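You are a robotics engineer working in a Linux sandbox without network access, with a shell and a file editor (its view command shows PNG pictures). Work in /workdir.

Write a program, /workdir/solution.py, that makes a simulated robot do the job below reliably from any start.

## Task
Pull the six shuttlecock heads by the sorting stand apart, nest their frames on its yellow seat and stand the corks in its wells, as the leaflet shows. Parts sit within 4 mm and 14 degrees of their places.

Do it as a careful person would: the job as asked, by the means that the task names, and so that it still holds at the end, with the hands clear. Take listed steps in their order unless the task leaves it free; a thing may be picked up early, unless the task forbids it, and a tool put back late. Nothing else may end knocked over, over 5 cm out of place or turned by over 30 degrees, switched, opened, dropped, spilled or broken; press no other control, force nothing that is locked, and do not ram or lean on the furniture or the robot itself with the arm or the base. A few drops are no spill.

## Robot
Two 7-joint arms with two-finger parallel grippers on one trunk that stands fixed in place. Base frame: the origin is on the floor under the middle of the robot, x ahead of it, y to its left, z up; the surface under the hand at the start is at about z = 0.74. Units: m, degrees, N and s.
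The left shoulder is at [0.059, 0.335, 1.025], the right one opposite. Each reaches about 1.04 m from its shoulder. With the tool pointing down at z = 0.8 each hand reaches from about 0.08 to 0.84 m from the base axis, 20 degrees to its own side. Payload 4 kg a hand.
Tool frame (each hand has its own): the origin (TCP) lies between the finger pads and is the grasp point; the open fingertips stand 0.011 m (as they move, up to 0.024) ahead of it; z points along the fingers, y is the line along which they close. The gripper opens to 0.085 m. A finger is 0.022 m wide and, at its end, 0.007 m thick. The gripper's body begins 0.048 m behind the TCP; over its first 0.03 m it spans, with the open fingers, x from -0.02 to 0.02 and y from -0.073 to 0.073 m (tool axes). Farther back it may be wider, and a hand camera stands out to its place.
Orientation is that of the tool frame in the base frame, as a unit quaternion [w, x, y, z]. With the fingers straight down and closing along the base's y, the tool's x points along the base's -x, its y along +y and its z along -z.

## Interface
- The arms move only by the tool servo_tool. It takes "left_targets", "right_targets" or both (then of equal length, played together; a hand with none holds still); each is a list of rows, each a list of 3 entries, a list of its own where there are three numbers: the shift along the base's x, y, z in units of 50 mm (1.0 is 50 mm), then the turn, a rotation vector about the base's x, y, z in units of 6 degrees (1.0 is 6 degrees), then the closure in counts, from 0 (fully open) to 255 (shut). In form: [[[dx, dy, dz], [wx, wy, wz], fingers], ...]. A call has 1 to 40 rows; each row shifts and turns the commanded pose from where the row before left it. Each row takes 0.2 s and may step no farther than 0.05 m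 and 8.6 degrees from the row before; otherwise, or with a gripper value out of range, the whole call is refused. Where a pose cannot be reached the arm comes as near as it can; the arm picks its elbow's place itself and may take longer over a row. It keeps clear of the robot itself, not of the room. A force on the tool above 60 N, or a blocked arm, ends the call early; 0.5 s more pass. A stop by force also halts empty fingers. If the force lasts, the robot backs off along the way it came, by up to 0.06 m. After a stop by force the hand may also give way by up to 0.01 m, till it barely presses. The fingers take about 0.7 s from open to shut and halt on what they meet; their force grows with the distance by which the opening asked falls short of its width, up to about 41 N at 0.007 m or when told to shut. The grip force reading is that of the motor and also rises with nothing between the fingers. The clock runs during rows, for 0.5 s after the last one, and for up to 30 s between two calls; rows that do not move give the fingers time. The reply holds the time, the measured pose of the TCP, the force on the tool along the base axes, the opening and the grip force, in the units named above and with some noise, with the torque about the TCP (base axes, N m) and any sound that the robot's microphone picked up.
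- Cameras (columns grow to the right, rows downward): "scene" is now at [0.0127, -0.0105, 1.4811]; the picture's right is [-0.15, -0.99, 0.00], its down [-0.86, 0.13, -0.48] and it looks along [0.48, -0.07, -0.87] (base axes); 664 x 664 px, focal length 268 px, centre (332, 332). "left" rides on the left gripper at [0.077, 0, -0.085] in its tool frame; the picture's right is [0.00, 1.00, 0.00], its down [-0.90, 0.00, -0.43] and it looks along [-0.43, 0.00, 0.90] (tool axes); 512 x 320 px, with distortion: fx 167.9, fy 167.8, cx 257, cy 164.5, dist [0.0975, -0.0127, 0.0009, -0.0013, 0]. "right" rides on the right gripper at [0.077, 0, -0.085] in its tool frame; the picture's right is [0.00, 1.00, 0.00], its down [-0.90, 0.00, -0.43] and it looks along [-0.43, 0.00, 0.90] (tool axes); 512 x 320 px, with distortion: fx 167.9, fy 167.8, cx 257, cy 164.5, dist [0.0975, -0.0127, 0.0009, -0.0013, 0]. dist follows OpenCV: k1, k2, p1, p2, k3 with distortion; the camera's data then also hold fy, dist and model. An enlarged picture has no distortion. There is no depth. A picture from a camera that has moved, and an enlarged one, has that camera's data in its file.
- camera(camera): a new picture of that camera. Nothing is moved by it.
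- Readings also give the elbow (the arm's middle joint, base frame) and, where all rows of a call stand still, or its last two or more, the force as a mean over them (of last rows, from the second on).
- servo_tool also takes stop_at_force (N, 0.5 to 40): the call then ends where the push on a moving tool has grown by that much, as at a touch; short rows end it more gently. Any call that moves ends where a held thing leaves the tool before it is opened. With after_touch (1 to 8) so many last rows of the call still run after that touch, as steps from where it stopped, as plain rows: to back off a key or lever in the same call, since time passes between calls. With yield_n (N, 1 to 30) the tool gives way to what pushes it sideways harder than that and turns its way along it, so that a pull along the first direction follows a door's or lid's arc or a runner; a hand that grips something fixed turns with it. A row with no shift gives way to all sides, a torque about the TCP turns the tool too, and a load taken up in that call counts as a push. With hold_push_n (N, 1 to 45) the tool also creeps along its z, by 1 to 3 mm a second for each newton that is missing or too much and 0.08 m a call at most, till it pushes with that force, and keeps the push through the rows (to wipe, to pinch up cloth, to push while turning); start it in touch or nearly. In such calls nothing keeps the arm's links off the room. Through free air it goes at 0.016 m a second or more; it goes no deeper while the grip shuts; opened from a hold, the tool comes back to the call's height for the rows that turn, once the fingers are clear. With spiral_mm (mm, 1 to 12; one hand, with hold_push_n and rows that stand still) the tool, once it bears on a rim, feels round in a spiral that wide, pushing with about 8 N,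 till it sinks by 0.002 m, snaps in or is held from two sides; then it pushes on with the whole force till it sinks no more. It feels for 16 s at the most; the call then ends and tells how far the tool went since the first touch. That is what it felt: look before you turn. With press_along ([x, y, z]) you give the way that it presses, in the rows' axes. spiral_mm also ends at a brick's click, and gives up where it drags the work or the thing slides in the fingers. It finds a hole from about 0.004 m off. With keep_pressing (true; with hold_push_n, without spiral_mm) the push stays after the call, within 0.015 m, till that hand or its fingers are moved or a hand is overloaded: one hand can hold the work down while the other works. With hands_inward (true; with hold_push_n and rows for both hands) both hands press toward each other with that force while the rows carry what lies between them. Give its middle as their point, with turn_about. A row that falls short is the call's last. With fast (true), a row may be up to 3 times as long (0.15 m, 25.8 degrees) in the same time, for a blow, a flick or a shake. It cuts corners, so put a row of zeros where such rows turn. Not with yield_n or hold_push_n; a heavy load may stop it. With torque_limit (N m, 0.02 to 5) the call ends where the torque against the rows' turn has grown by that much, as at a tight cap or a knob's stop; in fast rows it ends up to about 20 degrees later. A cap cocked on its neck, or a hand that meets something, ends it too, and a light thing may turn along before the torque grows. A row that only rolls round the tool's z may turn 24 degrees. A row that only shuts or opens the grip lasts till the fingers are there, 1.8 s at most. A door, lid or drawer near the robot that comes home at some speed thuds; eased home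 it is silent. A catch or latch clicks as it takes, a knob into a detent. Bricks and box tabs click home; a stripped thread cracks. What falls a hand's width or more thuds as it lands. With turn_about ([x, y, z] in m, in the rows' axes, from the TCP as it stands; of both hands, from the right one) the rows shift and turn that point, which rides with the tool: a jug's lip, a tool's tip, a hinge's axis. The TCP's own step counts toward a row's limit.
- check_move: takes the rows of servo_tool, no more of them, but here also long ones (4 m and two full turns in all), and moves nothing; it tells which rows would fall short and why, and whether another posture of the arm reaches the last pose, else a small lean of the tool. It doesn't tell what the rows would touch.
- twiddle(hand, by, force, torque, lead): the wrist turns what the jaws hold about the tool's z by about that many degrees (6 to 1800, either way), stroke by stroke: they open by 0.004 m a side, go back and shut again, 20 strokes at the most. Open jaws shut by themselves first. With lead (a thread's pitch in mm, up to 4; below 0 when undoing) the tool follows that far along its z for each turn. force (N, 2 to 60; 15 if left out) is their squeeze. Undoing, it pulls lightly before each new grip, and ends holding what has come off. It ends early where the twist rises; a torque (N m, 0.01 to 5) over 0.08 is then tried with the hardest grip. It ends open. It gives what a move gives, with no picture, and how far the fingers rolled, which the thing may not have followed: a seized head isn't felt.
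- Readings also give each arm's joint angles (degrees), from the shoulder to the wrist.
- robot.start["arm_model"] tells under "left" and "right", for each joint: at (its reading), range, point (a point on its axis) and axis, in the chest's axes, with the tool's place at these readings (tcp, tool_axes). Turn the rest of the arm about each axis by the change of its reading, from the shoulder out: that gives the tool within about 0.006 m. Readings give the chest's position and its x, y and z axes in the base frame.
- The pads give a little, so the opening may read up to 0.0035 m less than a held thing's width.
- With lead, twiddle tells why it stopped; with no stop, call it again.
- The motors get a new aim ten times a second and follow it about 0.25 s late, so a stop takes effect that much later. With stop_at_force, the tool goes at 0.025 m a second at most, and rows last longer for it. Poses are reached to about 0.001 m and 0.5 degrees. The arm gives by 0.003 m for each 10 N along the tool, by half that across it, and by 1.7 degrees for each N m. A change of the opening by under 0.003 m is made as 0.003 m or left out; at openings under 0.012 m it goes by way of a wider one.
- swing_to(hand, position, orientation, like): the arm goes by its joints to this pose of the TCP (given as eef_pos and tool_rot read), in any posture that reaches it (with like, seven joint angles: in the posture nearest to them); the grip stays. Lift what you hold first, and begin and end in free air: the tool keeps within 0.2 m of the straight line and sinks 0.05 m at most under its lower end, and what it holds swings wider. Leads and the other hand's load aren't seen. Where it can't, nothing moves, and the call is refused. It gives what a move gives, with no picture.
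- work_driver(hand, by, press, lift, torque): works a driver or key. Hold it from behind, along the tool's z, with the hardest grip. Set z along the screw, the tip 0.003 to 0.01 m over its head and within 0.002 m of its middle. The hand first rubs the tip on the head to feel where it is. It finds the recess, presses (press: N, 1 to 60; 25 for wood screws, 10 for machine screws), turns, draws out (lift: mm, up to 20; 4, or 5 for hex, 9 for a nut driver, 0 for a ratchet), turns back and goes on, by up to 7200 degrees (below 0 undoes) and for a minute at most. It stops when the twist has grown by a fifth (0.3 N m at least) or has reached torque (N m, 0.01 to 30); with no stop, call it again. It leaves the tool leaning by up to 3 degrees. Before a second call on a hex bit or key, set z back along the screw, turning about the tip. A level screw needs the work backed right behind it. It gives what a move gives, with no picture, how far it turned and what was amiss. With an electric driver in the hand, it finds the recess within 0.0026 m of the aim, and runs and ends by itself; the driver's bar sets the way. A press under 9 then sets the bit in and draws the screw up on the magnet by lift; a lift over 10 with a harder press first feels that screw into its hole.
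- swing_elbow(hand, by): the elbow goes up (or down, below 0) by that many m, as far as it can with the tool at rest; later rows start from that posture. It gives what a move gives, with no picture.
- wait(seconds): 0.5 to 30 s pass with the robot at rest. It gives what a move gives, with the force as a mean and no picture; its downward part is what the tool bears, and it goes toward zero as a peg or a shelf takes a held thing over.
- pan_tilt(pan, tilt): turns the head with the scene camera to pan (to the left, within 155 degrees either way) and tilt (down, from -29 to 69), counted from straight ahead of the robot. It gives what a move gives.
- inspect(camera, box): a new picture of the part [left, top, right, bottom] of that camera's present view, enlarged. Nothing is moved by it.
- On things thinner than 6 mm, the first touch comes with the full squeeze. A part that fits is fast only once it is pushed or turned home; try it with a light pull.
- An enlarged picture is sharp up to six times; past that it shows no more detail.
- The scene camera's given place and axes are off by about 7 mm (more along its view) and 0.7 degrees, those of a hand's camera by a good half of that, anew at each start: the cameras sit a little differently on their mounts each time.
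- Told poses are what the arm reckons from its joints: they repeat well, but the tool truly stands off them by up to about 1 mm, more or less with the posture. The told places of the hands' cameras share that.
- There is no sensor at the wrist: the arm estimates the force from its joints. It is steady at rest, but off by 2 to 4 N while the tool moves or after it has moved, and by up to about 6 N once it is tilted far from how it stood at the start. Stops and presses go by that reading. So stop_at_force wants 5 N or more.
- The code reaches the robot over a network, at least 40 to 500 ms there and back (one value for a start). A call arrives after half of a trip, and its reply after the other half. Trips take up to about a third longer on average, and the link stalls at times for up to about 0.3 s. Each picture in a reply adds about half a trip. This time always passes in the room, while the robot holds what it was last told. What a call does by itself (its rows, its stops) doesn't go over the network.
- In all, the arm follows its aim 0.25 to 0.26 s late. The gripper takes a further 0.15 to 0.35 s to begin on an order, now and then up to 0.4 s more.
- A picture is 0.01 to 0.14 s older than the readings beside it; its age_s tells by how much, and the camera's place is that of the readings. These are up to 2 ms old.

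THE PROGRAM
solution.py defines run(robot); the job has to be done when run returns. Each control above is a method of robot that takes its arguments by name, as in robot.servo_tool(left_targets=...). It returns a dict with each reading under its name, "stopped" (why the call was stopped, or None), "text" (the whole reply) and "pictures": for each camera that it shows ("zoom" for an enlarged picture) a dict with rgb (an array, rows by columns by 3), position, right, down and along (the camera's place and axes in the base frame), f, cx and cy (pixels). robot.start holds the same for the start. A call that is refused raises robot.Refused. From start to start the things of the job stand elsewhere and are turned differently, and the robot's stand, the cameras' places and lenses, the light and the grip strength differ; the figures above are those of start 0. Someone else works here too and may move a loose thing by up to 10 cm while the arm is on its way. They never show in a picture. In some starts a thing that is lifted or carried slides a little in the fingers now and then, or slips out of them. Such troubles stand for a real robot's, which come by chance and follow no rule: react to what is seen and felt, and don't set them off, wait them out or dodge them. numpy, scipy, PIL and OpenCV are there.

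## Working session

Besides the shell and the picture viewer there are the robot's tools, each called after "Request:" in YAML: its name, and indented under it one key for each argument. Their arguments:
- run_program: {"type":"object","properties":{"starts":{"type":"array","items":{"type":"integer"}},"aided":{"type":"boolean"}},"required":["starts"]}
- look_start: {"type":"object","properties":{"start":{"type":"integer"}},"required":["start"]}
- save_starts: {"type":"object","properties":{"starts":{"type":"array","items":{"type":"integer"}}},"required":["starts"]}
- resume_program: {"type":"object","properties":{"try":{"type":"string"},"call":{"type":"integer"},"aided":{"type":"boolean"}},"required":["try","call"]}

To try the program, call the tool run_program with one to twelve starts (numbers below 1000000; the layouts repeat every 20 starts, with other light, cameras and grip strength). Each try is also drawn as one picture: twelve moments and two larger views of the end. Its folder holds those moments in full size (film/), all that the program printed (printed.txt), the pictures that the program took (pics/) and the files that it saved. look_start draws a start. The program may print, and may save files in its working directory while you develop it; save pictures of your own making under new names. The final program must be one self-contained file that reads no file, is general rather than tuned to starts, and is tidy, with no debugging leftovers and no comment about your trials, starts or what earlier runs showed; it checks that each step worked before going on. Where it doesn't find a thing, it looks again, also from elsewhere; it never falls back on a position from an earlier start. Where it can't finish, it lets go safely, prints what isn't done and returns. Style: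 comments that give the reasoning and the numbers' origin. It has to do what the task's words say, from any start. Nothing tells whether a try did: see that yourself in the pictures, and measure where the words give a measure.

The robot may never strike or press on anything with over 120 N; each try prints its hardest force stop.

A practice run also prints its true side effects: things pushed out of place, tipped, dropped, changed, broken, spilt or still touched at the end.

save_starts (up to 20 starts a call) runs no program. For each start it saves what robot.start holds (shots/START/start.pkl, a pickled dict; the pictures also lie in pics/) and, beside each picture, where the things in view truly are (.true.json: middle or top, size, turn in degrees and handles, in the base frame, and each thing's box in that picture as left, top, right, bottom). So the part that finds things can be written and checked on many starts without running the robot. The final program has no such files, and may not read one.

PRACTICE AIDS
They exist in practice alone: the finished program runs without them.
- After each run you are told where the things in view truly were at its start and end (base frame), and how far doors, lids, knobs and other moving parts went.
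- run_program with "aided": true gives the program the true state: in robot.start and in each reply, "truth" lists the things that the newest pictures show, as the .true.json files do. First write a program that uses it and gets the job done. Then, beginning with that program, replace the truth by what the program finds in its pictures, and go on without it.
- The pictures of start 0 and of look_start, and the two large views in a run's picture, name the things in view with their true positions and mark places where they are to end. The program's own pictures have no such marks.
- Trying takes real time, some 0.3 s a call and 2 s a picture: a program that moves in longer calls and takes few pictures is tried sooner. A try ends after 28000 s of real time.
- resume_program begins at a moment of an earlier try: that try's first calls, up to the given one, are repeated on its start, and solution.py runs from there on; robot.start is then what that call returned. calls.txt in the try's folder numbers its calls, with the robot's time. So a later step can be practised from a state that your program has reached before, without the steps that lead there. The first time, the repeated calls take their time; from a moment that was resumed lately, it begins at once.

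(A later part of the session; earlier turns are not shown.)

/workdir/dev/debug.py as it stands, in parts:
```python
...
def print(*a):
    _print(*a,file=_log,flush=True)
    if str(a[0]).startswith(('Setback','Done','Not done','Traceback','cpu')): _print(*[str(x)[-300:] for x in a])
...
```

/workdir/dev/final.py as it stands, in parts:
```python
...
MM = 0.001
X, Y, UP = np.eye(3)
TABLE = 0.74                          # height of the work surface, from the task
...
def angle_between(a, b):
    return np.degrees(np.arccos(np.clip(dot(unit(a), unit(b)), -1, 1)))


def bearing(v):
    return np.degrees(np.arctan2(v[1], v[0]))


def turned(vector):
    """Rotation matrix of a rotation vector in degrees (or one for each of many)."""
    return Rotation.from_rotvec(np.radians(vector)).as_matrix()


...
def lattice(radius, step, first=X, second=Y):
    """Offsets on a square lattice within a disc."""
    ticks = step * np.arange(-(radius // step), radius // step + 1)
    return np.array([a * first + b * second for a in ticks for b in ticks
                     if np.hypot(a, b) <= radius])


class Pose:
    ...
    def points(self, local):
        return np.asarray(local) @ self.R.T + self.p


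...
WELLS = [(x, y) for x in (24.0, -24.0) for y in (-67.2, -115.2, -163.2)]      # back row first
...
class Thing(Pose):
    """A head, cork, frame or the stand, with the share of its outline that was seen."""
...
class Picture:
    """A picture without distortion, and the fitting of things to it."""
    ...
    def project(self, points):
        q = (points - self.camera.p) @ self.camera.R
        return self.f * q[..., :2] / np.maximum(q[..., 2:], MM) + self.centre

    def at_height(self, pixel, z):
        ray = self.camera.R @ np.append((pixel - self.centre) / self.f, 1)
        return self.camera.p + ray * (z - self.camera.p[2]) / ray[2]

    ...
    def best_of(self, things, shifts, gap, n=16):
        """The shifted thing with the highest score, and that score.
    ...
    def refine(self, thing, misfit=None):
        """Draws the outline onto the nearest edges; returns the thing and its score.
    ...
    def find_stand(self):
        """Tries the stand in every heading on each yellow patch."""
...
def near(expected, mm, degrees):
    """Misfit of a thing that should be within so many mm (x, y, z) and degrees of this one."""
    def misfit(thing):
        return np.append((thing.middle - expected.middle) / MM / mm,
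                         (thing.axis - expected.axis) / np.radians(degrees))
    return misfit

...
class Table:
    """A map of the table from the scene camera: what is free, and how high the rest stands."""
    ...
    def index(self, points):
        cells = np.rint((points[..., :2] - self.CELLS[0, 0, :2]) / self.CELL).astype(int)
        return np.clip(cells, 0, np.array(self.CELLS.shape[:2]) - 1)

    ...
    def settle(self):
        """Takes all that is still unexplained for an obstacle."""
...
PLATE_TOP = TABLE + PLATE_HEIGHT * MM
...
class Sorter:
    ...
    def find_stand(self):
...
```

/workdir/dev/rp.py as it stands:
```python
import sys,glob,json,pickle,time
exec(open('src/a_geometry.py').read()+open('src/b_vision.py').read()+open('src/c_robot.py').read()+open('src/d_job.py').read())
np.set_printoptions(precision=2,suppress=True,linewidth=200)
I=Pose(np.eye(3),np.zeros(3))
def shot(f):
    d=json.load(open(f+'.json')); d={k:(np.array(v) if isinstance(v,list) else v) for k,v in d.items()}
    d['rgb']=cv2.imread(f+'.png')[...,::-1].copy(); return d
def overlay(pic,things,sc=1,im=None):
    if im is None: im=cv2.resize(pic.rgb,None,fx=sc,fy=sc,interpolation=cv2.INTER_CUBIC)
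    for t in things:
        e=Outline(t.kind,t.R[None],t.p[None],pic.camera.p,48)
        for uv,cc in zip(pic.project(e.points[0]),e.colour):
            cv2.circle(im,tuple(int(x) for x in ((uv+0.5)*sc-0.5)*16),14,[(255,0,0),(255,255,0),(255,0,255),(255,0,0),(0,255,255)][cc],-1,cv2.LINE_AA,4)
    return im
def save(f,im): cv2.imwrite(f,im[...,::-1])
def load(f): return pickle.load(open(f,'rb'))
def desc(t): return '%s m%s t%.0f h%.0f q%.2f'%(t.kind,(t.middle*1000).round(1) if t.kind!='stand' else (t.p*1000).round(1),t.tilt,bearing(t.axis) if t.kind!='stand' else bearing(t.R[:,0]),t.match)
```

View /tmp/m.png

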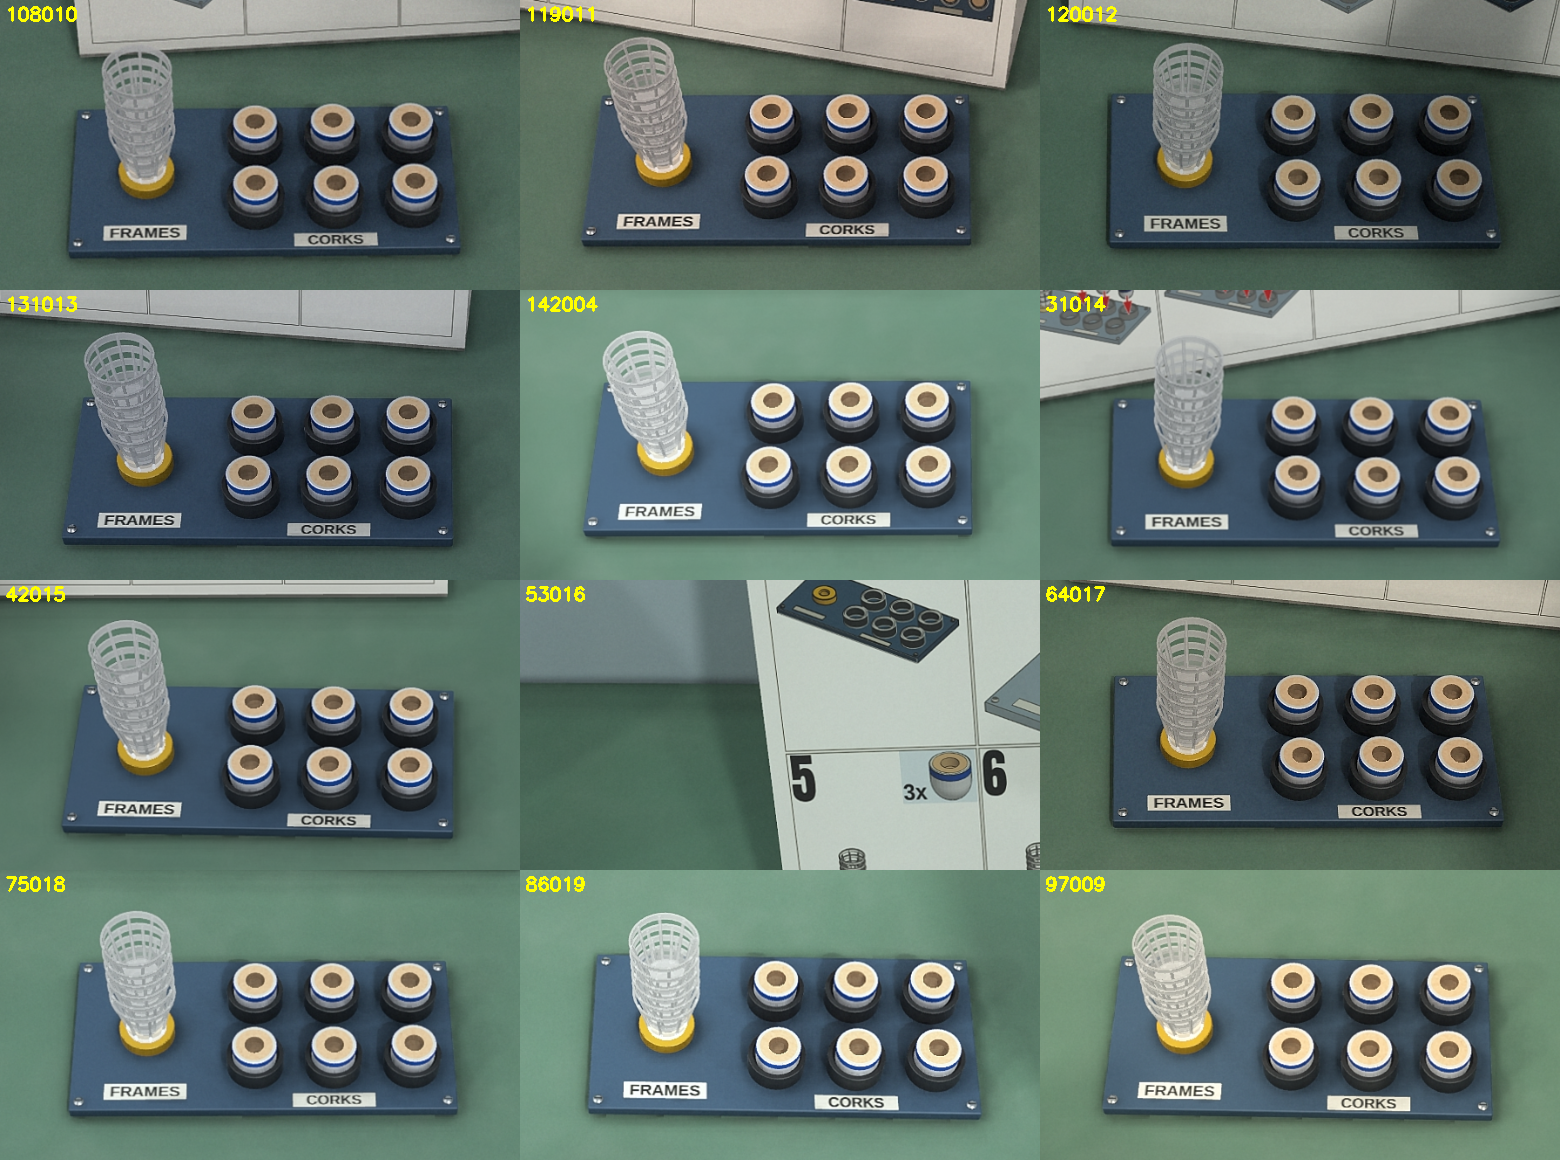

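View /workdir/runs/025_start108010/film.png

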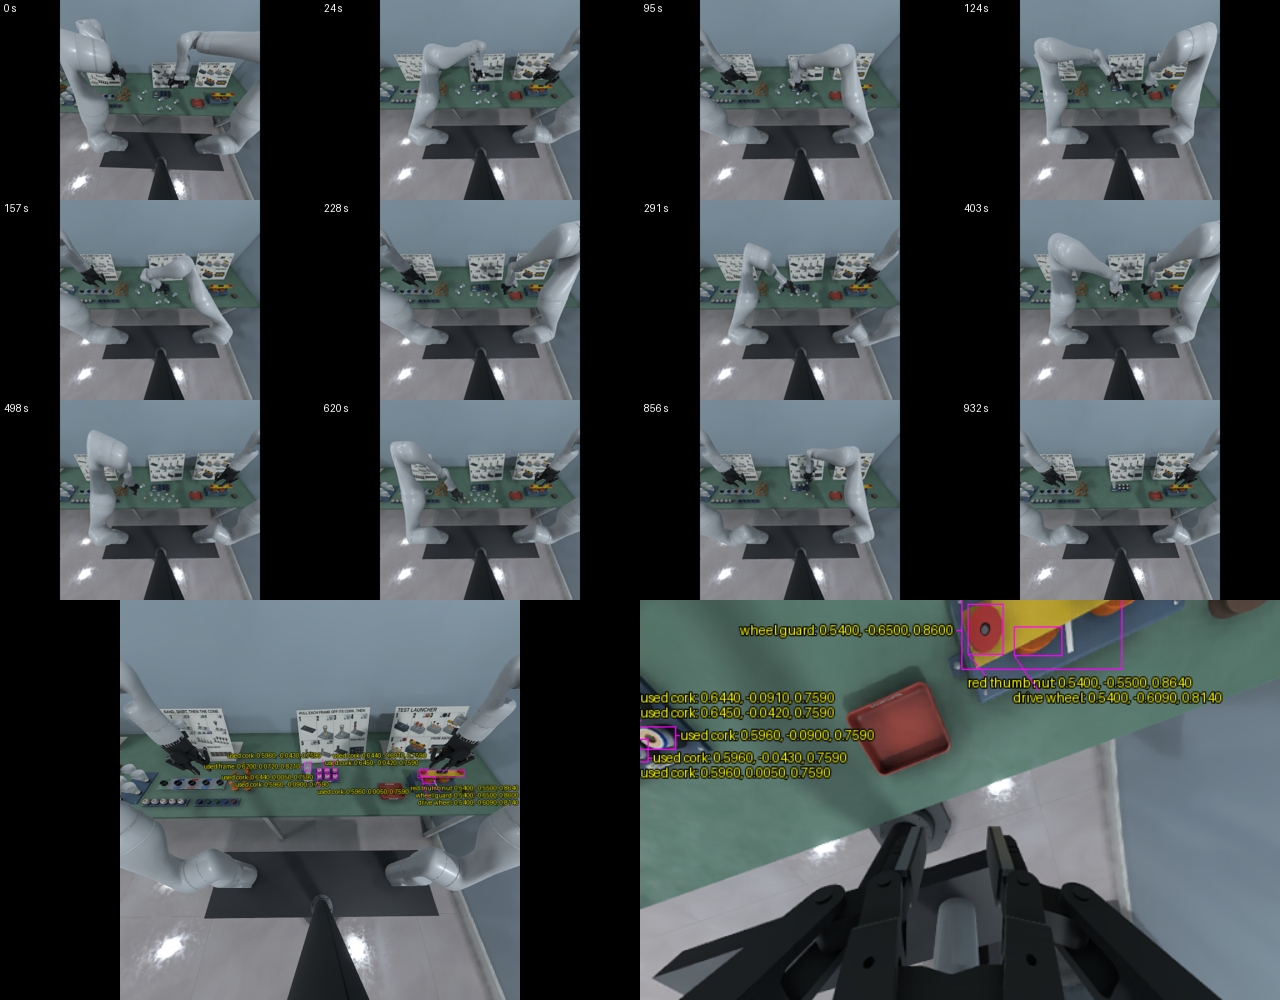

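```bash
cd /workdir/dev && cat > t20.py <<'EOF'
exec(open('rp.py').read()); import os
d='../runs/025_start53016'
zs=sorted(glob.glob(d+'/pics/*_zoom.json'),key=lambda f:int(os.path.basename(f).split('_')[0]))
sc=[z[:-5] for z in zs if abs(json.load(open(z))['position'][2]-1.48)<0.05]
for z in sc:
    p=Picture(shot(z),I); print(z[-8:-5],int(p.f),(p.at_height(np.array(p.rgb.shape[1::-1])/2,TABLE)[:2]).round(2),end='; ')
first=Picture(shot(sc[0]),I); st=first.find_stand(); st=Thing('stand',turned(bearing(st.R[:,0])*UP),first.at_height(first.project(st.p),PLATE_TOP))
maps=[z for z in sc if shot(z)['f']<1000]
pic=Picture(shot(maps[-1]),I); t=Table(pic,st); 
rgb=cv2.remap(pic.rgb,np.float32(pic.project(t.CELLS)),None,cv2.INTER_LINEAR).copy()
o=rgb.copy(); o[t.paper]=(0,0,255); o[t.pale]=(255,0,0)
t.settle(); h=cv2.applyColorMap(np.uint8(np.clip((t.fixed-TABLE)/0.28,0,1)**0.6*255),cv2.COLORMAP_JET)[...,::-1]
a=cv2.resize(shot(sc[-3])['rgb'],(750,750))[100:550]
save('/tmp/a.png',np.vstack([np.hstack([rgb[::-1,::-1],o[::-1,::-1]]),np.hstack([h[::-1,::-1],a])]))
EOF
python t20.py
```

```text
009 615 [ 0.35 -0.  ]; 010 1863 [ 0.58 -0.03]; 024 612 [ 0.35 -0.  ]; 025 1744 [ 0.64 -0.21]; 026 1758 [0.64 0.19]; 027 1603 [0.46 0.22]; 028 1580 [ 0.44 -0.05]; 030 1535 [0.38 0.07]; 031 1817 [ 0.72 -0.45]; 070 612 [ 0.35 -0.  ]; 089 612 [ 0.35 -0.  ]; 126 612 [ 0.35 -0.  ]; 142 612 [ 0.35 -0.  ]; 176 612 [ 0.35 -0.  ]; 193 612 [ 0.35 -0.  ]; 226 612 [ 0.35 -0.  ]; 242 612 [ 0.35 -0.  ]; 275 612 [ 0.35 -0.  ]; 291 612 [ 0.35 -0.  ]; 323 612 [ 0.35 -0.  ]; 339 612 [ 0.35 -0.  ]; 356 1677 [ 0.56 -0.  ]; 357 612 [ 0.35 -0.  ]; 358 2000 [0.92 0.23]; 374 1677 [ 0.56 -0.  ]; 375 612 [ 0.35 -0.  ]; 376 2000 [0.92 0.23]; 392 1677 [ 0.56 -0.  ]; 393 612 [ 0.35 -0.  ]; 408 1677 [ 0.56 -0.  ]; 409 612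 [ 0.35 -0.  ]; 410 1982 [0.91 0.23]; 426 1677 [ 0.56 -0.  ]; 427 612 [ 0.35 -0.  ]; 442 1677 [ 0.56 -0.  ]; 443 612 [ 0.35 -0.  ]; 459 1677 [ 0.56 -0.  ]; 460 612 [ 0.35 -0.  ]; 461 2000 [0.92 0.23]; 478 1677 [ 0.56 -0.  ]; 479 612 [ 0.35 -0.  ]; 494 1677 [ 0.56 -0.  ]; 495 612 [ 0.35 -0.  ]; 511 1677 [ 0.56 -0.  ]; 512 612 [ 0.35 -0.  ]; 527 1677 [ 0.56 -0.  ]; 528 612 [ 0.35 -0.  ]; 544 1677 [ 0.56 -0.  ]; 545 612 [ 0.35 -0.  ]; 546 2000 [0.92 0.23]; 
```

View /tmp/a.png

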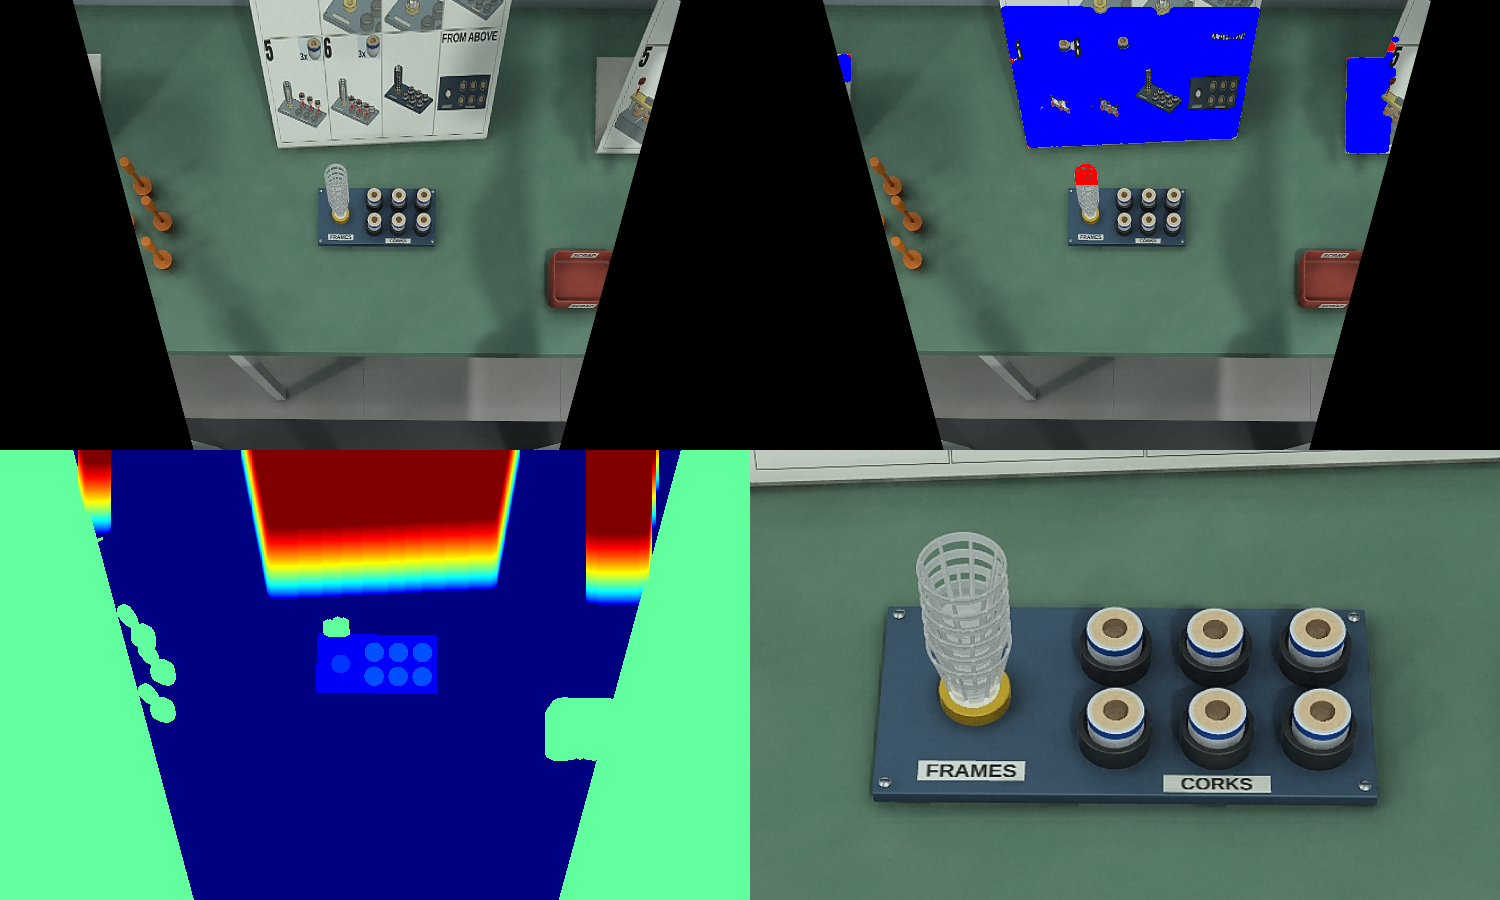

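Request:
run_program:
  starts: [210000,321001,432002,543003,654005,765006,876007,987008,248814,359917,471119,582213]

```text
start 210000: the program ran to its end; ended at 1127 s after 491 calls; force stops 0; side effects: none; picture: runs/026_start210000/film.png
truly, at the start (base frame, m): used cork middle [0.43, 0.195, 0.753], turned -63.0 degrees; used frame middle [0.442, 0.171, 0.757], turned -63.0 degrees; used cork middle [0.321, 0.098, 0.753], turned 97.0 degrees; used frame middle [0.318, 0.124, 0.757], turned 97.0 degrees; used cork middle [0.338, 0.013, 0.753], turned -54.0 degrees; used frame middle [0.354, -0.008, 0.757], turned -54.0 degrees; used cork middle [0.256, -0.084, 0.753], turned -71.0 degrees; used frame middle [0.265, -0.109, 0.757], turned -71.0 degrees; used cork middle [0.327, -0.24, 0.753], turned 72.0 degrees; used frame middle [0.335, -0.215, 0.757], turned 72.0 degrees; used cork middle [0.516, -0.271, 0.753], turned -77.0 degrees; used frame middle [0.522, -0.297, 0.757], turned -77.0 degrees; setting cone middle [0.45, 0.375, 0.775], turned 90.0 degrees; setting cone middle [0.375, 0.375, 0.775], turned 90.0 degrees; leaflet middle [0.698, 0.0, 0.873], turned -74.0 degrees; scrap tray middle [0.34, -0.46, 0.755], turned -90.0 degrees
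truly, at the end (base frame, m): used cork middle [0.446, -0.045, 0.759], turned 153.0 degrees; used frame middle [0.471, 0.023, 0.822], turned 100.0 degrees; used cork middle [0.445, -0.141, 0.76], turned 170.0 degrees; used frame middle [0.47, 0.023, 0.781], turned 101.0 degrees; used cork middle [0.493, -0.045, 0.759], turned 115.0 degrees; used frame middle [0.47, 0.023, 0.791], turned 102.0 degrees; used cork middle [0.494, -0.142, 0.759], turned 170.0 degrees; used frame middle [0.47, 0.022, 0.801], turned 101.0 degrees; used cork middle [0.446, -0.092, 0.759], turned -170.0 degrees; used frame middle [0.47, 0.023, 0.771], turned -101.0 degrees; used cork middle [0.494, -0.093, 0.759], turned 180.0 degrees; used frame middle [0.47, 0.023, 0.811], turned 99.0 degrees; red thumb nut middle [0.39, -0.6, 0.864], turned -90.0 degrees; setting cone middle [0.45, 0.45, 0.775], turned 90.0 degrees; setting cone middle [0.375, 0.45, 0.775], turned 90.0 degrees; drive wheel middle [0.39, -0.659, 0.814], turned -90.0 degrees
Done: six frames are nested on the seat, and a cork stands in each well.

start 321001: the program ran to its end; ended at 1037 s after 498 calls; force stops 0; side effects: none; picture: runs/026_start321001/film.png
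truly, at the start (base frame, m): used cork middle [0.457, 0.207, 0.753], turned -36.0 degrees; used frame middle [0.478, 0.192, 0.757], turned -36.0 degrees; used cork middle [0.39, -0.004, 0.753], turned 92.0 degrees; used frame middle [0.389, 0.022, 0.757], turned 92.0 degrees; used cork middle [0.316, 0.113, 0.753], turned -102.0 degrees; used frame middle [0.311, 0.087, 0.757], turned -102.0 degrees; used cork middle [0.343, -0.053, 0.753], turned -86.0 degrees; used frame middle [0.344, -0.079, 0.757], turned -86.0 degrees; used cork middle [0.285, -0.221, 0.753], turned 47.0 degrees; used frame middle [0.303, -0.202, 0.757], turned 47.0 degrees; used cork middle [0.485, -0.181, 0.753], turned -74.0 degrees; used frame middle [0.492, -0.206, 0.757], turned -74.0 degrees; leaflet middle [0.686, -0.047, 0.873], turned -73.0 degrees; setting cone middle [0.45, 0.375, 0.775], turned 90.0 degrees; setting cone middle [0.52, 0.415, 0.775], turned 90.0 degrees; setting cone middle [0.375, 0.375, 0.775], turned 90.0 degrees
truly, at the end (base frame, m): used cork middle [0.494, -0.093, 0.759], turned 170.0 degrees; used frame middle [0.471, 0.022, 0.821], turned -101.0 degrees; used cork middle [0.446, -0.092, 0.759], turned -174.0 degrees; used frame middle [0.47, 0.022, 0.781], turned -102.0 degrees; used cork middle [0.446, -0.044, 0.759], turned -115.0 degrees; used frame middle [0.47, 0.022, 0.771], turned 100.0 degrees; used cork middle [0.494, -0.141, 0.759], turned -170.0 degrees; used frame middle [0.47, 0.022, 0.801], turned 81.0 degrees; used cork middle [0.494, -0.045, 0.759], turned 124.0 degrees; used frame middle [0.47, 0.022, 0.791], turned -101.0 degrees; used cork middle [0.446, -0.141, 0.759], turned 169.0 degrees; used frame middle [0.47, 0.022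, 0.811], turned 102.0 degrees; red thumb nut middle [0.39, -0.6, 0.864], turned -90.0 degrees; setting cone middle [0.45, 0.45, 0.775], turned 90.0 degrees; setting cone middle [0.375, 0.45, 0.775], turned 90.0 degrees; drive wheel middle [0.39, -0.659, 0.814], turned -90.0 degrees
Done: six frames are nested on the seat, and a cork stands in each well.

start 432002: the program ran to its end; ended at 1015 s after 497 calls; force stops 0; side effects: none; picture: runs/026_start432002/film.png
truly, at the start (base frame, m): used cork middle [0.543, 0.141, 0.753], turned -73.0 degrees; used frame middle [0.55, 0.116, 0.757], turned -73.0 degrees; used cork middle [0.47, 0.022, 0.753], turned 77.0 degrees; used frame middle [0.476, 0.048, 0.757], turned 77.0 degrees; used cork middle [0.393, -0.078, 0.753], turned -46.0 degrees; used frame middle [0.411, -0.097, 0.757], turned -46.0 degrees; used cork middle [0.457, -0.163, 0.753], turned -110.0 degrees; used frame middle [0.448, -0.187, 0.757], turned -110.0 degrees; used cork middle [0.367, -0.269, 0.753], turned 87.0 degrees; used frame middle [0.368, -0.243, 0.757], turned 87.0 degrees; used cork middle [0.439, -0.301, 0.753], turned -34.0 degrees; used frame middle [0.46, -0.316, 0.757], turned -34.0 degrees; setting cone middle [0.475, 0.325, 0.775], turned 90.0 degrees; setting cone middle [0.55, 0.325, 0.775], turned 90.0 degrees; scrap tray middle [0.44, -0.51, 0.755], turned -90.0 degrees; setting cone middle [0.62, 0.365, 0.775], turned 90.0 degrees
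truly, at the end (base frame, m): used cork middle [0.547, -0.191, 0.759], turned -150.0 degrees; used frame middle [0.57, -0.028, 0.821], turned -102.0 degrees; used cork middle [0.594, -0.19, 0.759], turned -169.0 degrees; used frame middle [0.57, -0.027, 0.8], turned -105.0 degrees; used cork middle [0.594, -0.094, 0.759], turned 94.0 degrees; used frame middle [0.569, -0.027, 0.79], turned 103.0 degrees; used cork middle [0.546, -0.095, 0.759], turned 154.0 degrees; used frame middle [0.57, -0.027, 0.781], turned 111.0 degrees; used cork middle [0.546, -0.143, 0.759], turned -92.0 degrees; used frame middle [0.57, -0.027, 0.771], turned -122.0 degrees; used cork middle [0.593, -0.142, 0.759], turned 101.0 degrees; used frame middle [0.57, -0.028, 0.811], turned 104.0 degrees; red thumb nut middle [0.49, -0.65, 0.864], turned -90.0 degrees; green speed band middle [0.385, 0.48, 0.759], turned 90.0 degrees; blue speed band middle [0.385, 0.432, 0.759], turned 90.0 degrees; setting cone middle [0.475, 0.4, 0.775], turned 90.0 degrees
Done: six frames are nested on the seat, and a cork stands in each well.

start 543003: the program ran to its end; ended at 941 s after 500 calls; force stops 0; side effects: none; picture: runs/026_start543003/film.png
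truly, at the start (base frame, m): used cork middle [0.5, 0.093, 0.753], turned -14.0 degrees; used frame middle [0.525, 0.087, 0.757], turned -14.0 degrees; used cork middle [0.424, 0.188, 0.753], turned 56.0 degrees; used frame middle [0.438, 0.209, 0.757], turned 56.0 degrees; used cork middle [0.257, 0.034, 0.753], turned -61.0 degrees; used frame middle [0.269, 0.011, 0.757], turned -61.0 degrees; used cork middle [0.35, -0.017, 0.753], turned -97.0 degrees; used frame middle [0.346, -0.043, 0.757], turned -97.0 degrees; used cork middle [0.345, -0.178, 0.753], turned 62.0 degrees; used frame middle [0.357, -0.155, 0.757], turned 62.0 degrees; used cork middle [0.484, -0.228, 0.753], turned -33.0 degrees; used frame middle [0.506, -0.242, 0.757], turned -33.0 degrees; setting cone middle [0.45, 0.375, 0.775], turned 90.0 degrees; setting cone middle [0.375, 0.375, 0.775], turned 90.0 degrees; setting cone middle [0.52, 0.415, 0.775], turned 90.0 degrees; setting cone middle [0.45, 0.45, 0.775], turned 90.0 degrees
truly, at the end (base frame, m): used cork middle [0.494, -0.044, 0.76], turned -179.0 degrees; used frame middle [0.469, 0.023, 0.821], turned 101.0 degrees; used cork middle [0.446, -0.141, 0.759], turned -91.0 degrees; used frame middle [0.469, 0.022, 0.771], turned -98.0 degrees; used cork middle [0.446, -0.045, 0.76], turned 155.0 degrees; used frame middle [0.469, 0.022, 0.791], turned 99.0 degrees; used cork middle [0.446, -0.093, 0.759], turned 170.0 degrees; used frame middle [0.469, 0.022, 0.781], turned 104.0 degrees; used cork middle [0.494, -0.14, 0.759], turned 169.0 degrees; used frame middle [0.469, 0.022, 0.8], turned -103.0 degrees; used cork middle [0.493, -0.093, 0.759], turned 169.0 degrees; used frame middle [0.469, 0.023, 0.81],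 turned 99.0 degrees; red thumb nut middle [0.39, -0.6, 0.864], turned -90.0 degrees; setting cone middle [0.45, 0.45, 0.775], turned 90.0 degrees; setting cone middle [0.375, 0.45, 0.775], turned 90.0 degrees; drive wheel middle [0.39, -0.659, 0.814], turned -90.0 degrees
Done: six frames are nested on the seat, and a cork stands in each well.

start 654005: the program ran to its end; ended at 1041 s after 506 calls; force stops 0; side effects: none; picture: runs/026_start654005/film.png
truly, at the start (base frame, m): used cork middle [0.566, 0.271, 0.753], turned -70.0 degrees; used frame middle [0.575, 0.246, 0.757], turned -70.0 degrees; used cork middle [0.475, 0.221, 0.753], turned 62.0 degrees; used frame middle [0.488, 0.244, 0.757], turned 62.0 degrees; used cork middle [0.397, 0.137, 0.753], turned -101.0 degrees; used frame middle [0.392, 0.112, 0.757], turned -101.0 degrees; used cork middle [0.431, -0.067, 0.753], turned -66.0 degrees; used frame middle [0.441, -0.091, 0.757], turned -66.0 degrees; used cork middle [0.433, -0.277, 0.753], turned 80.0 degrees; used frame middle [0.438, -0.251, 0.757], turned 80.0 degrees; used cork middle [0.615, -0.178, 0.753], turned -68.0 degrees; used frame middle [0.625, -0.202, 0.757], turned -68.0 degrees; setting cone middle [0.5, 0.425, 0.775], turned 90.0 degrees; setting cone middle [0.425, 0.425, 0.775], turned 90.0 degrees; setting cone middle [0.57, 0.465, 0.775], turned 90.0 degrees; setting cone middle [0.5, 0.5, 0.775], turned 90.0 degrees
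truly, at the end (base frame, m): used cork middle [0.544, -0.09, 0.76], turned -170.0 degrees; used frame middle [0.519, 0.072, 0.79], turned -100.0 degrees; used cork middle [0.496, -0.091, 0.759], turned -90.0 degrees; used frame middle [0.52, 0.072, 0.81], turned -101.0 degrees; used cork middle [0.544, -0.043, 0.759], turned 169.0 degrees; used frame middle [0.52, 0.073, 0.82], turned 102.0 degrees; used cork middle [0.496, 0.005, 0.759], turned 156.0 degrees; used frame middle [0.52, 0.072, 0.8], turned 102.0 degrees; used cork middle [0.496, -0.042, 0.759], turned 90.0 degrees; used frame middle [0.519, 0.072, 0.771], turned 80.0 degrees; used cork middle [0.544, 0.006, 0.759], turned -142.0 degrees; used frame middle [0.519, 0.072, 0.781], turned 103.0 degrees; red thumb nut middle [0.44, -0.55, 0.864], turned -90.0 degrees; wheel guard middle [0.44, -0.65, 0.86], turned -90.0 degrees; drive wheel middle [0.44, -0.609, 0.814], turned -90.0 degrees; setting cone middle [0.425, 0.5, 0.775], turned 90.0 degrees
Done: six frames are nested on the seat, and a cork stands in each well.

start 765006: the program ran to its end; ended at 1051 s after 495 calls; force stops 0; side effects: none; picture: runs/026_start765006/film.png
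truly, at the start (base frame, m): used cork middle [0.468, 0.11, 0.753], turned -82.0 degrees; used frame middle [0.472, 0.085, 0.757], turned -82.0 degrees; used cork middle [0.362, 0.107, 0.753], turned 38.0 degrees; used frame middle [0.382, 0.123, 0.757], turned 38.0 degrees; used cork middle [0.315, 0.033, 0.753], turned -105.0 degrees; used frame middle [0.308, 0.008, 0.757], turned -105.0 degrees; used cork middle [0.308, -0.127, 0.753], turned -138.0 degrees; used frame middle [0.288, -0.144, 0.757], turned -138.0 degrees; used cork middle [0.33, -0.247, 0.753], turned 40.0 degrees; used frame middle [0.35, -0.231, 0.757], turned 40.0 degrees; used cork middle [0.579, -0.225, 0.753], turned -25.0 degrees; used frame middle [0.602, -0.236, 0.757], turned -25.0 degrees; leaflet middle [0.706, 0.025, 0.873], turned -94.0 degrees; setting cone middle [0.45, 0.325, 0.775], turned 90.0 degrees; setting cone middle [0.52, 0.365, 0.775], turned 90.0 degrees; setting cone middle [0.375, 0.325, 0.775], turned 90.0 degrees
truly, at the end (base frame, m): used cork middle [0.494, -0.094, 0.759], turned 145.0 degrees; used frame middle [0.469, -0.028, 0.81], turned 101.0 degrees; used cork middle [0.446, -0.095, 0.759], turned -85.0 degrees; used frame middle [0.469, -0.027, 0.791], turned 102.0 degrees; used cork middle [0.493, -0.143, 0.759], turned -171.0 degrees; used frame middle [0.469, -0.028, 0.821], turned 101.0 degrees; used cork middle [0.446, -0.191, 0.759], turned -109.0 degrees; used frame middle [0.47, -0.027, 0.781], turned -99.0 degrees; used cork middle [0.446, -0.142, 0.76], turned 149.0 degrees; used frame middle [0.47, -0.028, 0.771], turned -102.0 degrees; used cork middle [0.494, -0.191, 0.759], turned -171.0 degrees; used frame middle [0.469, -0.028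, 0.8], turned -101.0 degrees; red thumb nut middle [0.39, -0.65, 0.864], turned -90.0 degrees; setting cone middle [0.45, 0.4, 0.775], turned 90.0 degrees; setting cone middle [0.375, 0.4, 0.775], turned 90.0 degrees; scrap tray middle [0.34, -0.51, 0.755], turned -90.0 degrees
Done: six frames are nested on the seat, and a cork stands in each well.

start 876007: the program ran to its end; ended at 877 s after 495 calls; force stops 0; side effects: none; picture: runs/026_start876007/film.png
truly, at the start (base frame, m): used cork middle [0.561, 0.185, 0.753], turned -25.0 degrees; used frame middle [0.585, 0.174, 0.757], turned -25.0 degrees; used cork middle [0.281, 0.08, 0.753], turned 83.0 degrees; used frame middle [0.284, 0.105, 0.757], turned 83.0 degrees; used cork middle [0.27, -0.032, 0.753], turned -41.0 degrees; used frame middle [0.29, -0.049, 0.757], turned -41.0 degrees; used cork middle [0.366, -0.052, 0.753], turned -92.0 degrees; used frame middle [0.365, -0.078, 0.757], turned -92.0 degrees; used cork middle [0.28, -0.188, 0.753], turned 51.0 degrees; used frame middle [0.297, -0.168, 0.757], turned 51.0 degrees; used cork middle [0.521, -0.228, 0.753], turned -48.0 degrees; used frame middle [0.539, -0.247, 0.757], turned -48.0 degrees; setting cone middle [0.45, 0.375, 0.775], turned 90.0 degrees; leaflet middle [0.758, -0.025, 0.873], turned -88.0 degrees; setting cone middle [0.375, 0.375, 0.775], turned 90.0 degrees; setting cone middle [0.52, 0.415, 0.775], turned 90.0 degrees
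truly, at the end (base frame, m): used cork middle [0.494, -0.044, 0.759], turned 86.0 degrees; used frame middle [0.47, 0.022, 0.801], turned -122.0 degrees; used cork middle [0.446, -0.141, 0.759], turned -89.0 degrees; used frame middle [0.47, 0.022, 0.821], turned -104.0 degrees; used cork middle [0.446, -0.093, 0.759], turned -90.0 degrees; used frame middle [0.47, 0.022, 0.791], turned -104.0 degrees; used cork middle [0.446, -0.045, 0.759], turned -95.0 degrees; used frame middle [0.47, 0.022, 0.781], turned -100.0 degrees; used cork middle [0.494, -0.092, 0.759], turned -171.0 degrees; used frame middle [0.47, 0.023, 0.811], turned -99.0 degrees; used cork middle [0.493, -0.141, 0.759], turned 169.0 degrees; used frame middle [0.47, 0.022, 0.771], turned 103.0 degrees; red thumb nut middle [0.39, -0.6, 0.864], turned -90.0 degrees; setting cone middle [0.45, 0.45, 0.775], turned 90.0 degrees; setting cone middle [0.375, 0.45, 0.775], turned 90.0 degrees; drive wheel middle [0.39, -0.659, 0.814], turned -90.0 degrees
Done: six frames are nested on the seat, and a cork stands in each well.

start 987008: the program ran to its end; ended at 934 s after 501 calls; force stops 0; side effects: none; picture: runs/026_start987008/film.png
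truly, at the start (base frame, m): used cork middle [0.417, 0.301, 0.753], turned -30.0 degrees; used frame middle [0.439, 0.288, 0.757], turned -30.0 degrees; used cork middle [0.433, 0.181, 0.753], turned 44.0 degrees; used frame middle [0.452, 0.199, 0.757], turned 44.0 degrees; used cork middle [0.384, 0.029, 0.753], turned -101.0 degrees; used frame middle [0.379, 0.004, 0.757], turned -101.0 degrees; used cork middle [0.307, 0.001, 0.753], turned -109.0 degrees; used frame middle [0.299, -0.023, 0.757], turned -109.0 degrees; used cork middle [0.346, -0.198, 0.753], turned 69.0 degrees; used frame middle [0.355, -0.174, 0.757], turned 69.0 degrees; used cork middle [0.443, -0.176, 0.753], turned -35.0 degrees; used frame middle [0.464, -0.191, 0.757], turned -35.0 degrees; leaflet middle [0.702, -0.013, 0.873], turned -80.0 degrees; setting cone middle [0.45, 0.475, 0.775], turned 90.0 degrees; setting cone middle [0.375, 0.475, 0.775], turned 90.0 degrees; setting cone middle [0.52, 0.515, 0.775], turned 90.0 degrees
truly, at the end (base frame, m): used cork middle [0.494, -0.04, 0.76], turned -169.0 degrees; used frame middle [0.469, 0.122, 0.791], turned -102.0 degrees; used cork middle [0.446, 0.007, 0.759], turned -170.0 degrees; used frame middle [0.47, 0.122, 0.821], turned -97.0 degrees; used cork middle [0.446, 0.055, 0.759], turned 176.0 degrees; used frame middle [0.47, 0.122, 0.801], turned 100.0 degrees; used cork middle [0.494, 0.055, 0.759], turned 116.0 degrees; used frame middle [0.47, 0.122, 0.771], turned 102.0 degrees; used cork middle [0.494, 0.008, 0.759], turned -172.0 degrees; used frame middle [0.47, 0.122, 0.811], turned -101.0 degrees; used cork middle [0.446, -0.041, 0.759], turned 90.0 degrees; used frame middle [0.47, 0.122, 0.781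], turned 100.0 degrees; red thumb nut middle [0.39, -0.5, 0.864], turned -90.0 degrees; wheel guard middle [0.39, -0.6, 0.86], turned -90.0 degrees; drive wheel middle [0.39, -0.559, 0.814], turned -90.0 degrees; setting cone middle [0.45, 0.475, 0.775], turned 90.0 degrees
Done: six frames are nested on the seat, and a cork stands in each well.

start 248814: the program ran to its end; ended at 1184 s after 540 calls; force stops 0; side effects: none; picture: runs/026_start248814/film.png
truly, at the start (base frame, m): used cork middle [0.57, 0.093, 0.753], turned -45.0 degrees; used frame middle [0.589, 0.075, 0.757], turned -45.0 degrees; used cork middle [0.453, 0.099, 0.753], turned 74.0 degrees; used frame middle [0.46, 0.124, 0.757], turned 74.0 degrees; used cork middle [0.467, 0.006, 0.753], turned -43.0 degrees; used frame middle [0.486, -0.012, 0.757], turned -43.0 degrees; used cork middle [0.512, -0.107, 0.753], turned -109.0 degrees; used frame middle [0.504, -0.132, 0.757], turned -109.0 degrees; used cork middle [0.494, -0.246, 0.753], turned 85.0 degrees; used frame middle [0.497, -0.22, 0.757], turned 85.0 degrees; used cork middle [0.6, -0.295, 0.753], turned -56.0 degrees; used frame middle [0.615, -0.316, 0.757], turned -56.0 degrees; setting cone middle [0.525, 0.325, 0.775], turned 90.0 degrees; setting cone middle [0.6, 0.325, 0.775], turned 90.0 degrees; red speed band middle [0.435, 0.384, 0.759], turned 90.0 degrees; setting cone middle [0.525, 0.4, 0.775], turned 90.0 degrees
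truly, at the end (base frame, m): used cork middle [0.596, -0.19, 0.759], turned -140.0 degrees; used frame middle [0.62, -0.027, 0.781], turned -97.0 degrees; used cork middle [0.596, -0.142, 0.76], turned -150.0 degrees; used frame middle [0.62, -0.027, 0.771], turned -100.0 degrees; used cork middle [0.644, -0.094, 0.76], turned 123.0 degrees; used frame middle [0.62, -0.027, 0.801], turned 98.0 degrees; used cork middle [0.596, -0.095, 0.759], turned 166.0 degrees; used frame middle [0.62, -0.027, 0.791], turned 106.0 degrees; used cork middle [0.644, -0.19, 0.759], turned 90.0 degrees; used frame middle [0.62, -0.028, 0.81], turned 105.0 degrees; used cork middle [0.645, -0.142, 0.759], turned 110.0 degrees; used frame middle [0.62, -0.028, 0.821], turned 99.0 degrees; red thumb nut middle [0.54, -0.65, 0.864], turned -90.0 degrees; green speed band middle [0.435, 0.48, 0.759], turned 90.0 degrees; blue speed band middle [0.435, 0.432, 0.759], turned 90.0 degrees; red speed band middle [0.435, 0.384, 0.759], turned 90.0 degrees
Done: six frames are nested on the seat, and a cork stands in each well.

start 359917: the program ran to its end; ended at 919 s after 500 calls; force stops 0; side effects: none; picture: runs/026_start359917/film.png
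truly, at the start (base frame, m): used cork middle [0.489, 0.163, 0.753], turned -40.0 degrees; used frame middle [0.509, 0.147, 0.757], turned -40.0 degrees; used cork middle [0.367, 0.058, 0.753], turned 99.0 degrees; used frame middle [0.363, 0.084, 0.757], turned 99.0 degrees; used cork middle [0.445, -0.012, 0.753], turned -95.0 degrees; used frame middle [0.443, -0.038, 0.757], turned -95.0 degrees; used cork middle [0.475, -0.106, 0.753], turned -100.0 degrees; used frame middle [0.47, -0.131, 0.757], turned -100.0 degrees; used cork middle [0.442, -0.323, 0.753], turned 54.0 degrees; used frame middle [0.458, -0.302, 0.757], turned 54.0 degrees; used cork middle [0.586, -0.259, 0.753], turned -47.0 degrees; used frame middle [0.603, -0.278, 0.757], turned -47.0 degrees; setting cone middle [0.475, 0.325, 0.775], turned 90.0 degrees; setting cone middle [0.55, 0.325, 0.775], turned 90.0 degrees; setting cone middle [0.62, 0.365, 0.775], turned 90.0 degrees; setting cone middle [0.475, 0.4, 0.775], turned 90.0 degrees
truly, at the end (base frame, m): used cork middle [0.594, -0.094, 0.759], turned 146.0 degrees; used frame middle [0.57, -0.027, 0.812], turned 99.0 degrees; used cork middle [0.546, -0.094, 0.759], turned 165.0 degrees; used frame middle [0.57, -0.028, 0.802], turned 101.0 degrees; used cork middle [0.594, -0.19, 0.759], turned 112.0 degrees; used frame middle [0.57, -0.027, 0.781], turned 102.0 degrees; used cork middle [0.546, -0.19, 0.759], turned 110.0 degrees; used frame middle [0.57, -0.027, 0.823], turned 101.0 degrees; used cork middle [0.547, -0.143, 0.759], turned 169.0 degrees; used frame middle [0.57, -0.027, 0.771], turned 100.0 degrees; used cork middle [0.594, -0.142, 0.759], turned 110.0 degrees; used frame middle [0.57, -0.027,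 0.791], turned 98.0 degrees; red thumb nut middle [0.49, -0.65, 0.864], turned -90.0 degrees; green speed band middle [0.385, 0.48, 0.759], turned 90.0 degrees; blue speed band middle [0.385, 0.432, 0.759], turned 90.0 degrees; setting cone middle [0.475, 0.4, 0.775], turned 90.0 degrees
Done: six frames are nested on the seat, and a cork stands in each well.

start 471119: the program ran to its end; ended at 1165 s after 527 calls; force stops 0; side effects: none; picture: runs/026_start471119/film.png
truly, at the start (base frame, m): used cork middle [0.426, 0.117, 0.753], turned -50.0 degrees; used frame middle [0.442, 0.097, 0.757], turned -50.0 degrees; used cork middle [0.276, 0.1, 0.753], turned 79.0 degrees; used frame middle [0.281, 0.126, 0.757], turned 79.0 degrees; used cork middle [0.297, -0.017, 0.753], turned -84.0 degrees; used frame middle [0.299, -0.043, 0.757], turned -84.0 degrees; used cork middle [0.366, -0.132, 0.753], turned -77.0 degrees; used frame middle [0.372, -0.157, 0.757], turned -77.0 degrees; used cork middle [0.27, -0.13, 0.753], turned 24.0 degrees; used frame middle [0.294, -0.119, 0.757], turned 24.0 degrees; used cork middle [0.543, -0.212, 0.753], turned -67.0 degrees; used frame middle [0.553, -0.236, 0.757], turned -67.0 degrees; setting cone middle [0.45, 0.375, 0.775], turned 90.0 degrees; setting cone middle [0.52, 0.415, 0.775], turned 90.0 degrees; setting cone middle [0.375, 0.375, 0.775], turned 90.0 degrees; setting cone middle [0.45, 0.45, 0.775], turned 90.0 degrees
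truly, at the end (base frame, m): used cork middle [0.494, -0.044, 0.759], turned 146.0 degrees; used frame middle [0.469, 0.023, 0.8], turned 97.0 degrees; used cork middle [0.446, -0.141, 0.759], turned -121.0 degrees; used frame middle [0.47, 0.023, 0.821], turned -100.0 degrees; used cork middle [0.494, -0.093, 0.759], turned -170.0 degrees; used frame middle [0.469, 0.022, 0.781], turned 99.0 degrees; used cork middle [0.494, -0.141, 0.759], turned -110.0 degrees; used frame middle [0.469, 0.022, 0.79], turned -105.0 degrees; used cork middle [0.446, -0.045, 0.759], turned -95.0 degrees; used frame middle [0.469, 0.023, 0.81], turned -80.0 degrees; used cork middle [0.445, -0.093, 0.76], turned 169.0 degrees; used frame middle [0.47, 0.023, 0.771], turned 106.0 degrees; red thumb nut middle [0.39, -0.6, 0.864], turned -90.0 degrees; setting cone middle [0.45, 0.45, 0.775], turned 90.0 degrees; setting cone middle [0.375, 0.45, 0.775], turned 90.0 degrees; drive wheel middle [0.39, -0.659, 0.814], turned -90.0 degrees
Done: six frames are nested on the seat, and a cork stands in each well.

start 582213: the program ran to its end; ended at 1032 s after 498 calls; force stops 0; side effects: none; picture: runs/026_start582213/film.png
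truly, at the start (base frame, m): used cork middle [0.576, 0.311, 0.753], turned -65.0 degrees; used frame middle [0.587, 0.287, 0.757], turned -65.0 degrees; used cork middle [0.425, 0.236, 0.753], turned 48.0 degrees; used frame middle [0.443, 0.255, 0.757], turned 48.0 degrees; used cork middle [0.516, 0.175, 0.753], turned -68.0 degrees; used frame middle [0.526, 0.151, 0.757], turned -68.0 degrees; used cork middle [0.506, 0.049, 0.753], turned -124.0 degrees; used frame middle [0.492, 0.027, 0.757], turned -124.0 degrees; used cork middle [0.467, -0.084, 0.753], turned 22.0 degrees; used frame middle [0.491, -0.074, 0.757], turned 22.0 degrees; used cork middle [0.64, -0.071, 0.753], turned -14.0 degrees; used frame middle [0.666, -0.078, 0.757], turned -14.0 degrees; setting cone middle [0.525, 0.525, 0.775], turned 90.0 degrees; setting cone middle [0.6, 0.525, 0.775], turned 90.0 degrees; red speed band middle [0.435, 0.584, 0.759], turned 90.0 degrees; setting cone middle [0.525, 0.6, 0.775], turned 90.0 degrees
truly, at the end (base frame, m): used cork middle [0.596, 0.009, 0.76], turned -71.0 degrees; used frame middle [0.619, 0.172, 0.791], turned -95.0 degrees; used cork middle [0.595, 0.105, 0.76], turned -91.0 degrees; used frame middle [0.619, 0.172, 0.781], turned -99.0 degrees; used cork middle [0.596, 0.057, 0.759], turned -91.0 degrees; used frame middle [0.619, 0.172, 0.811], turned -102.0 degrees; used cork middle [0.643, 0.105, 0.759], turned 175.0 degrees; used frame middle [0.619, 0.172, 0.801], turned -97.0 degrees; used cork middle [0.644, 0.01, 0.759], turned -170.0 degrees; used frame middle [0.62, 0.173, 0.822], turned -101.0 degrees; used cork middle [0.644, 0.057, 0.759], turned -160.0 degrees; used frame middle [0.619, 0.172, 0.771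], turned 178.0 degrees; red thumb nut middle [0.54, -0.45, 0.864], turned -90.0 degrees; wheel guard middle [0.54, -0.55, 0.86], turned -90.0 degrees; drive wheel middle [0.54, -0.509, 0.814], turned -90.0 degrees; drive wheel middle [0.54, -0.591, 0.814], turned -90.0 degrees
Done: six frames are nested on the seat, and a cork stands in each well.
```

```bash
cd /workdir/dev && cat > t21.py <<'EOF'
exec(open('rp.py').read()); import os
ims=[]
for d in sorted(glob.glob('../runs/02[56]_start*')):
    zs=sorted(glob.glob(d+'/pics/*_zoom.json'),key=lambda f:int(os.path.basename(f).split('_')[0]))
    sc=[z[:-5] for z in zs if abs(json.load(open(z))['position'][2]-1.48)<0.05]
    F={z:json.load(open(z+'.json'))['f'] for z in sc}
    maps=[z for z in sc if F[z]<1000]
    z=[z for z in sc[:sc.index(maps[-1])] if F[z]>1000][-1]
    pic=Picture(shot(z),I); st=pic.find_stand()
    tl=[];off=[]
    for w in WELLS:
        c=Thing('cork',st.R,st.points(MM*np.array([*w,0])))
        g,_=pic.best_of([c],lattice(0.0045,0.001),MM,24); f,_=pic.refine(g,near(c,[3,3,0.3],20))
        tl.append(angle_between(f.axis,st.axis)); off.append(np.linalg.norm(f.middle-c.middle)/MM)
    print(d[8:],'surveys',len(maps)-1,'cork tilt max %.0f offset max %.1f'%(max(tl),max(off)),repr(open(d+'/printed.txt').read()[:12]),open(d+'/printed.txt').read().count('Setback'))
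    if '026' in d[:12]:
        im=pic.rgb; h,w=im.shape[:2]; im=cv2.resize(im[int(h*.18):int(h*.68),int(w*.05):int(w*.95)],(520,290))
        cv2.putText(im,d[17:],(5,20),0,0.6,(255,255,0),2); ims.append(im)
    if len(maps)>26:
        t=[]
        for m in maps[1:]:
            im=shot(m)['rgb']; h,w=im.shape[:2]; im=cv2.resize(im[:int(h*.6),int(w*.12):int(w*.88)],(380,300)); cv2.putText(im,str(len(t)+1),(5,20),0,0.6,(255,255,0),2); t.append(im)
        save('/tmp/s%s.png'%d[17:],np.vstack([np.hstack(t[i:i+4]) for i in range(0,16,4)]))
save('/tmp/m.png',np.vstack([np.hstack(ims[i:i+3]) for i in range(0,12,3)]))
EOF
python t21.py; ls /tmp/s*.png | tail; cmp final.py ../solution.py && cmp ../solution.py ../runs/026_start210000/solution.py && echo same
```

```text
sameTraceback (most recent call last):
  File "/workdir/dev/t21.py", line 12, in <module>
    c=Thing('cork',st.R,st.points(MM*np.array([*w,0])))
                   ^^^^
AttributeError: 'NoneType' object has no attribute 'R'
ls: cannot access '/tmp/s*.png': No such file or directory
```

View /tmp/m.png

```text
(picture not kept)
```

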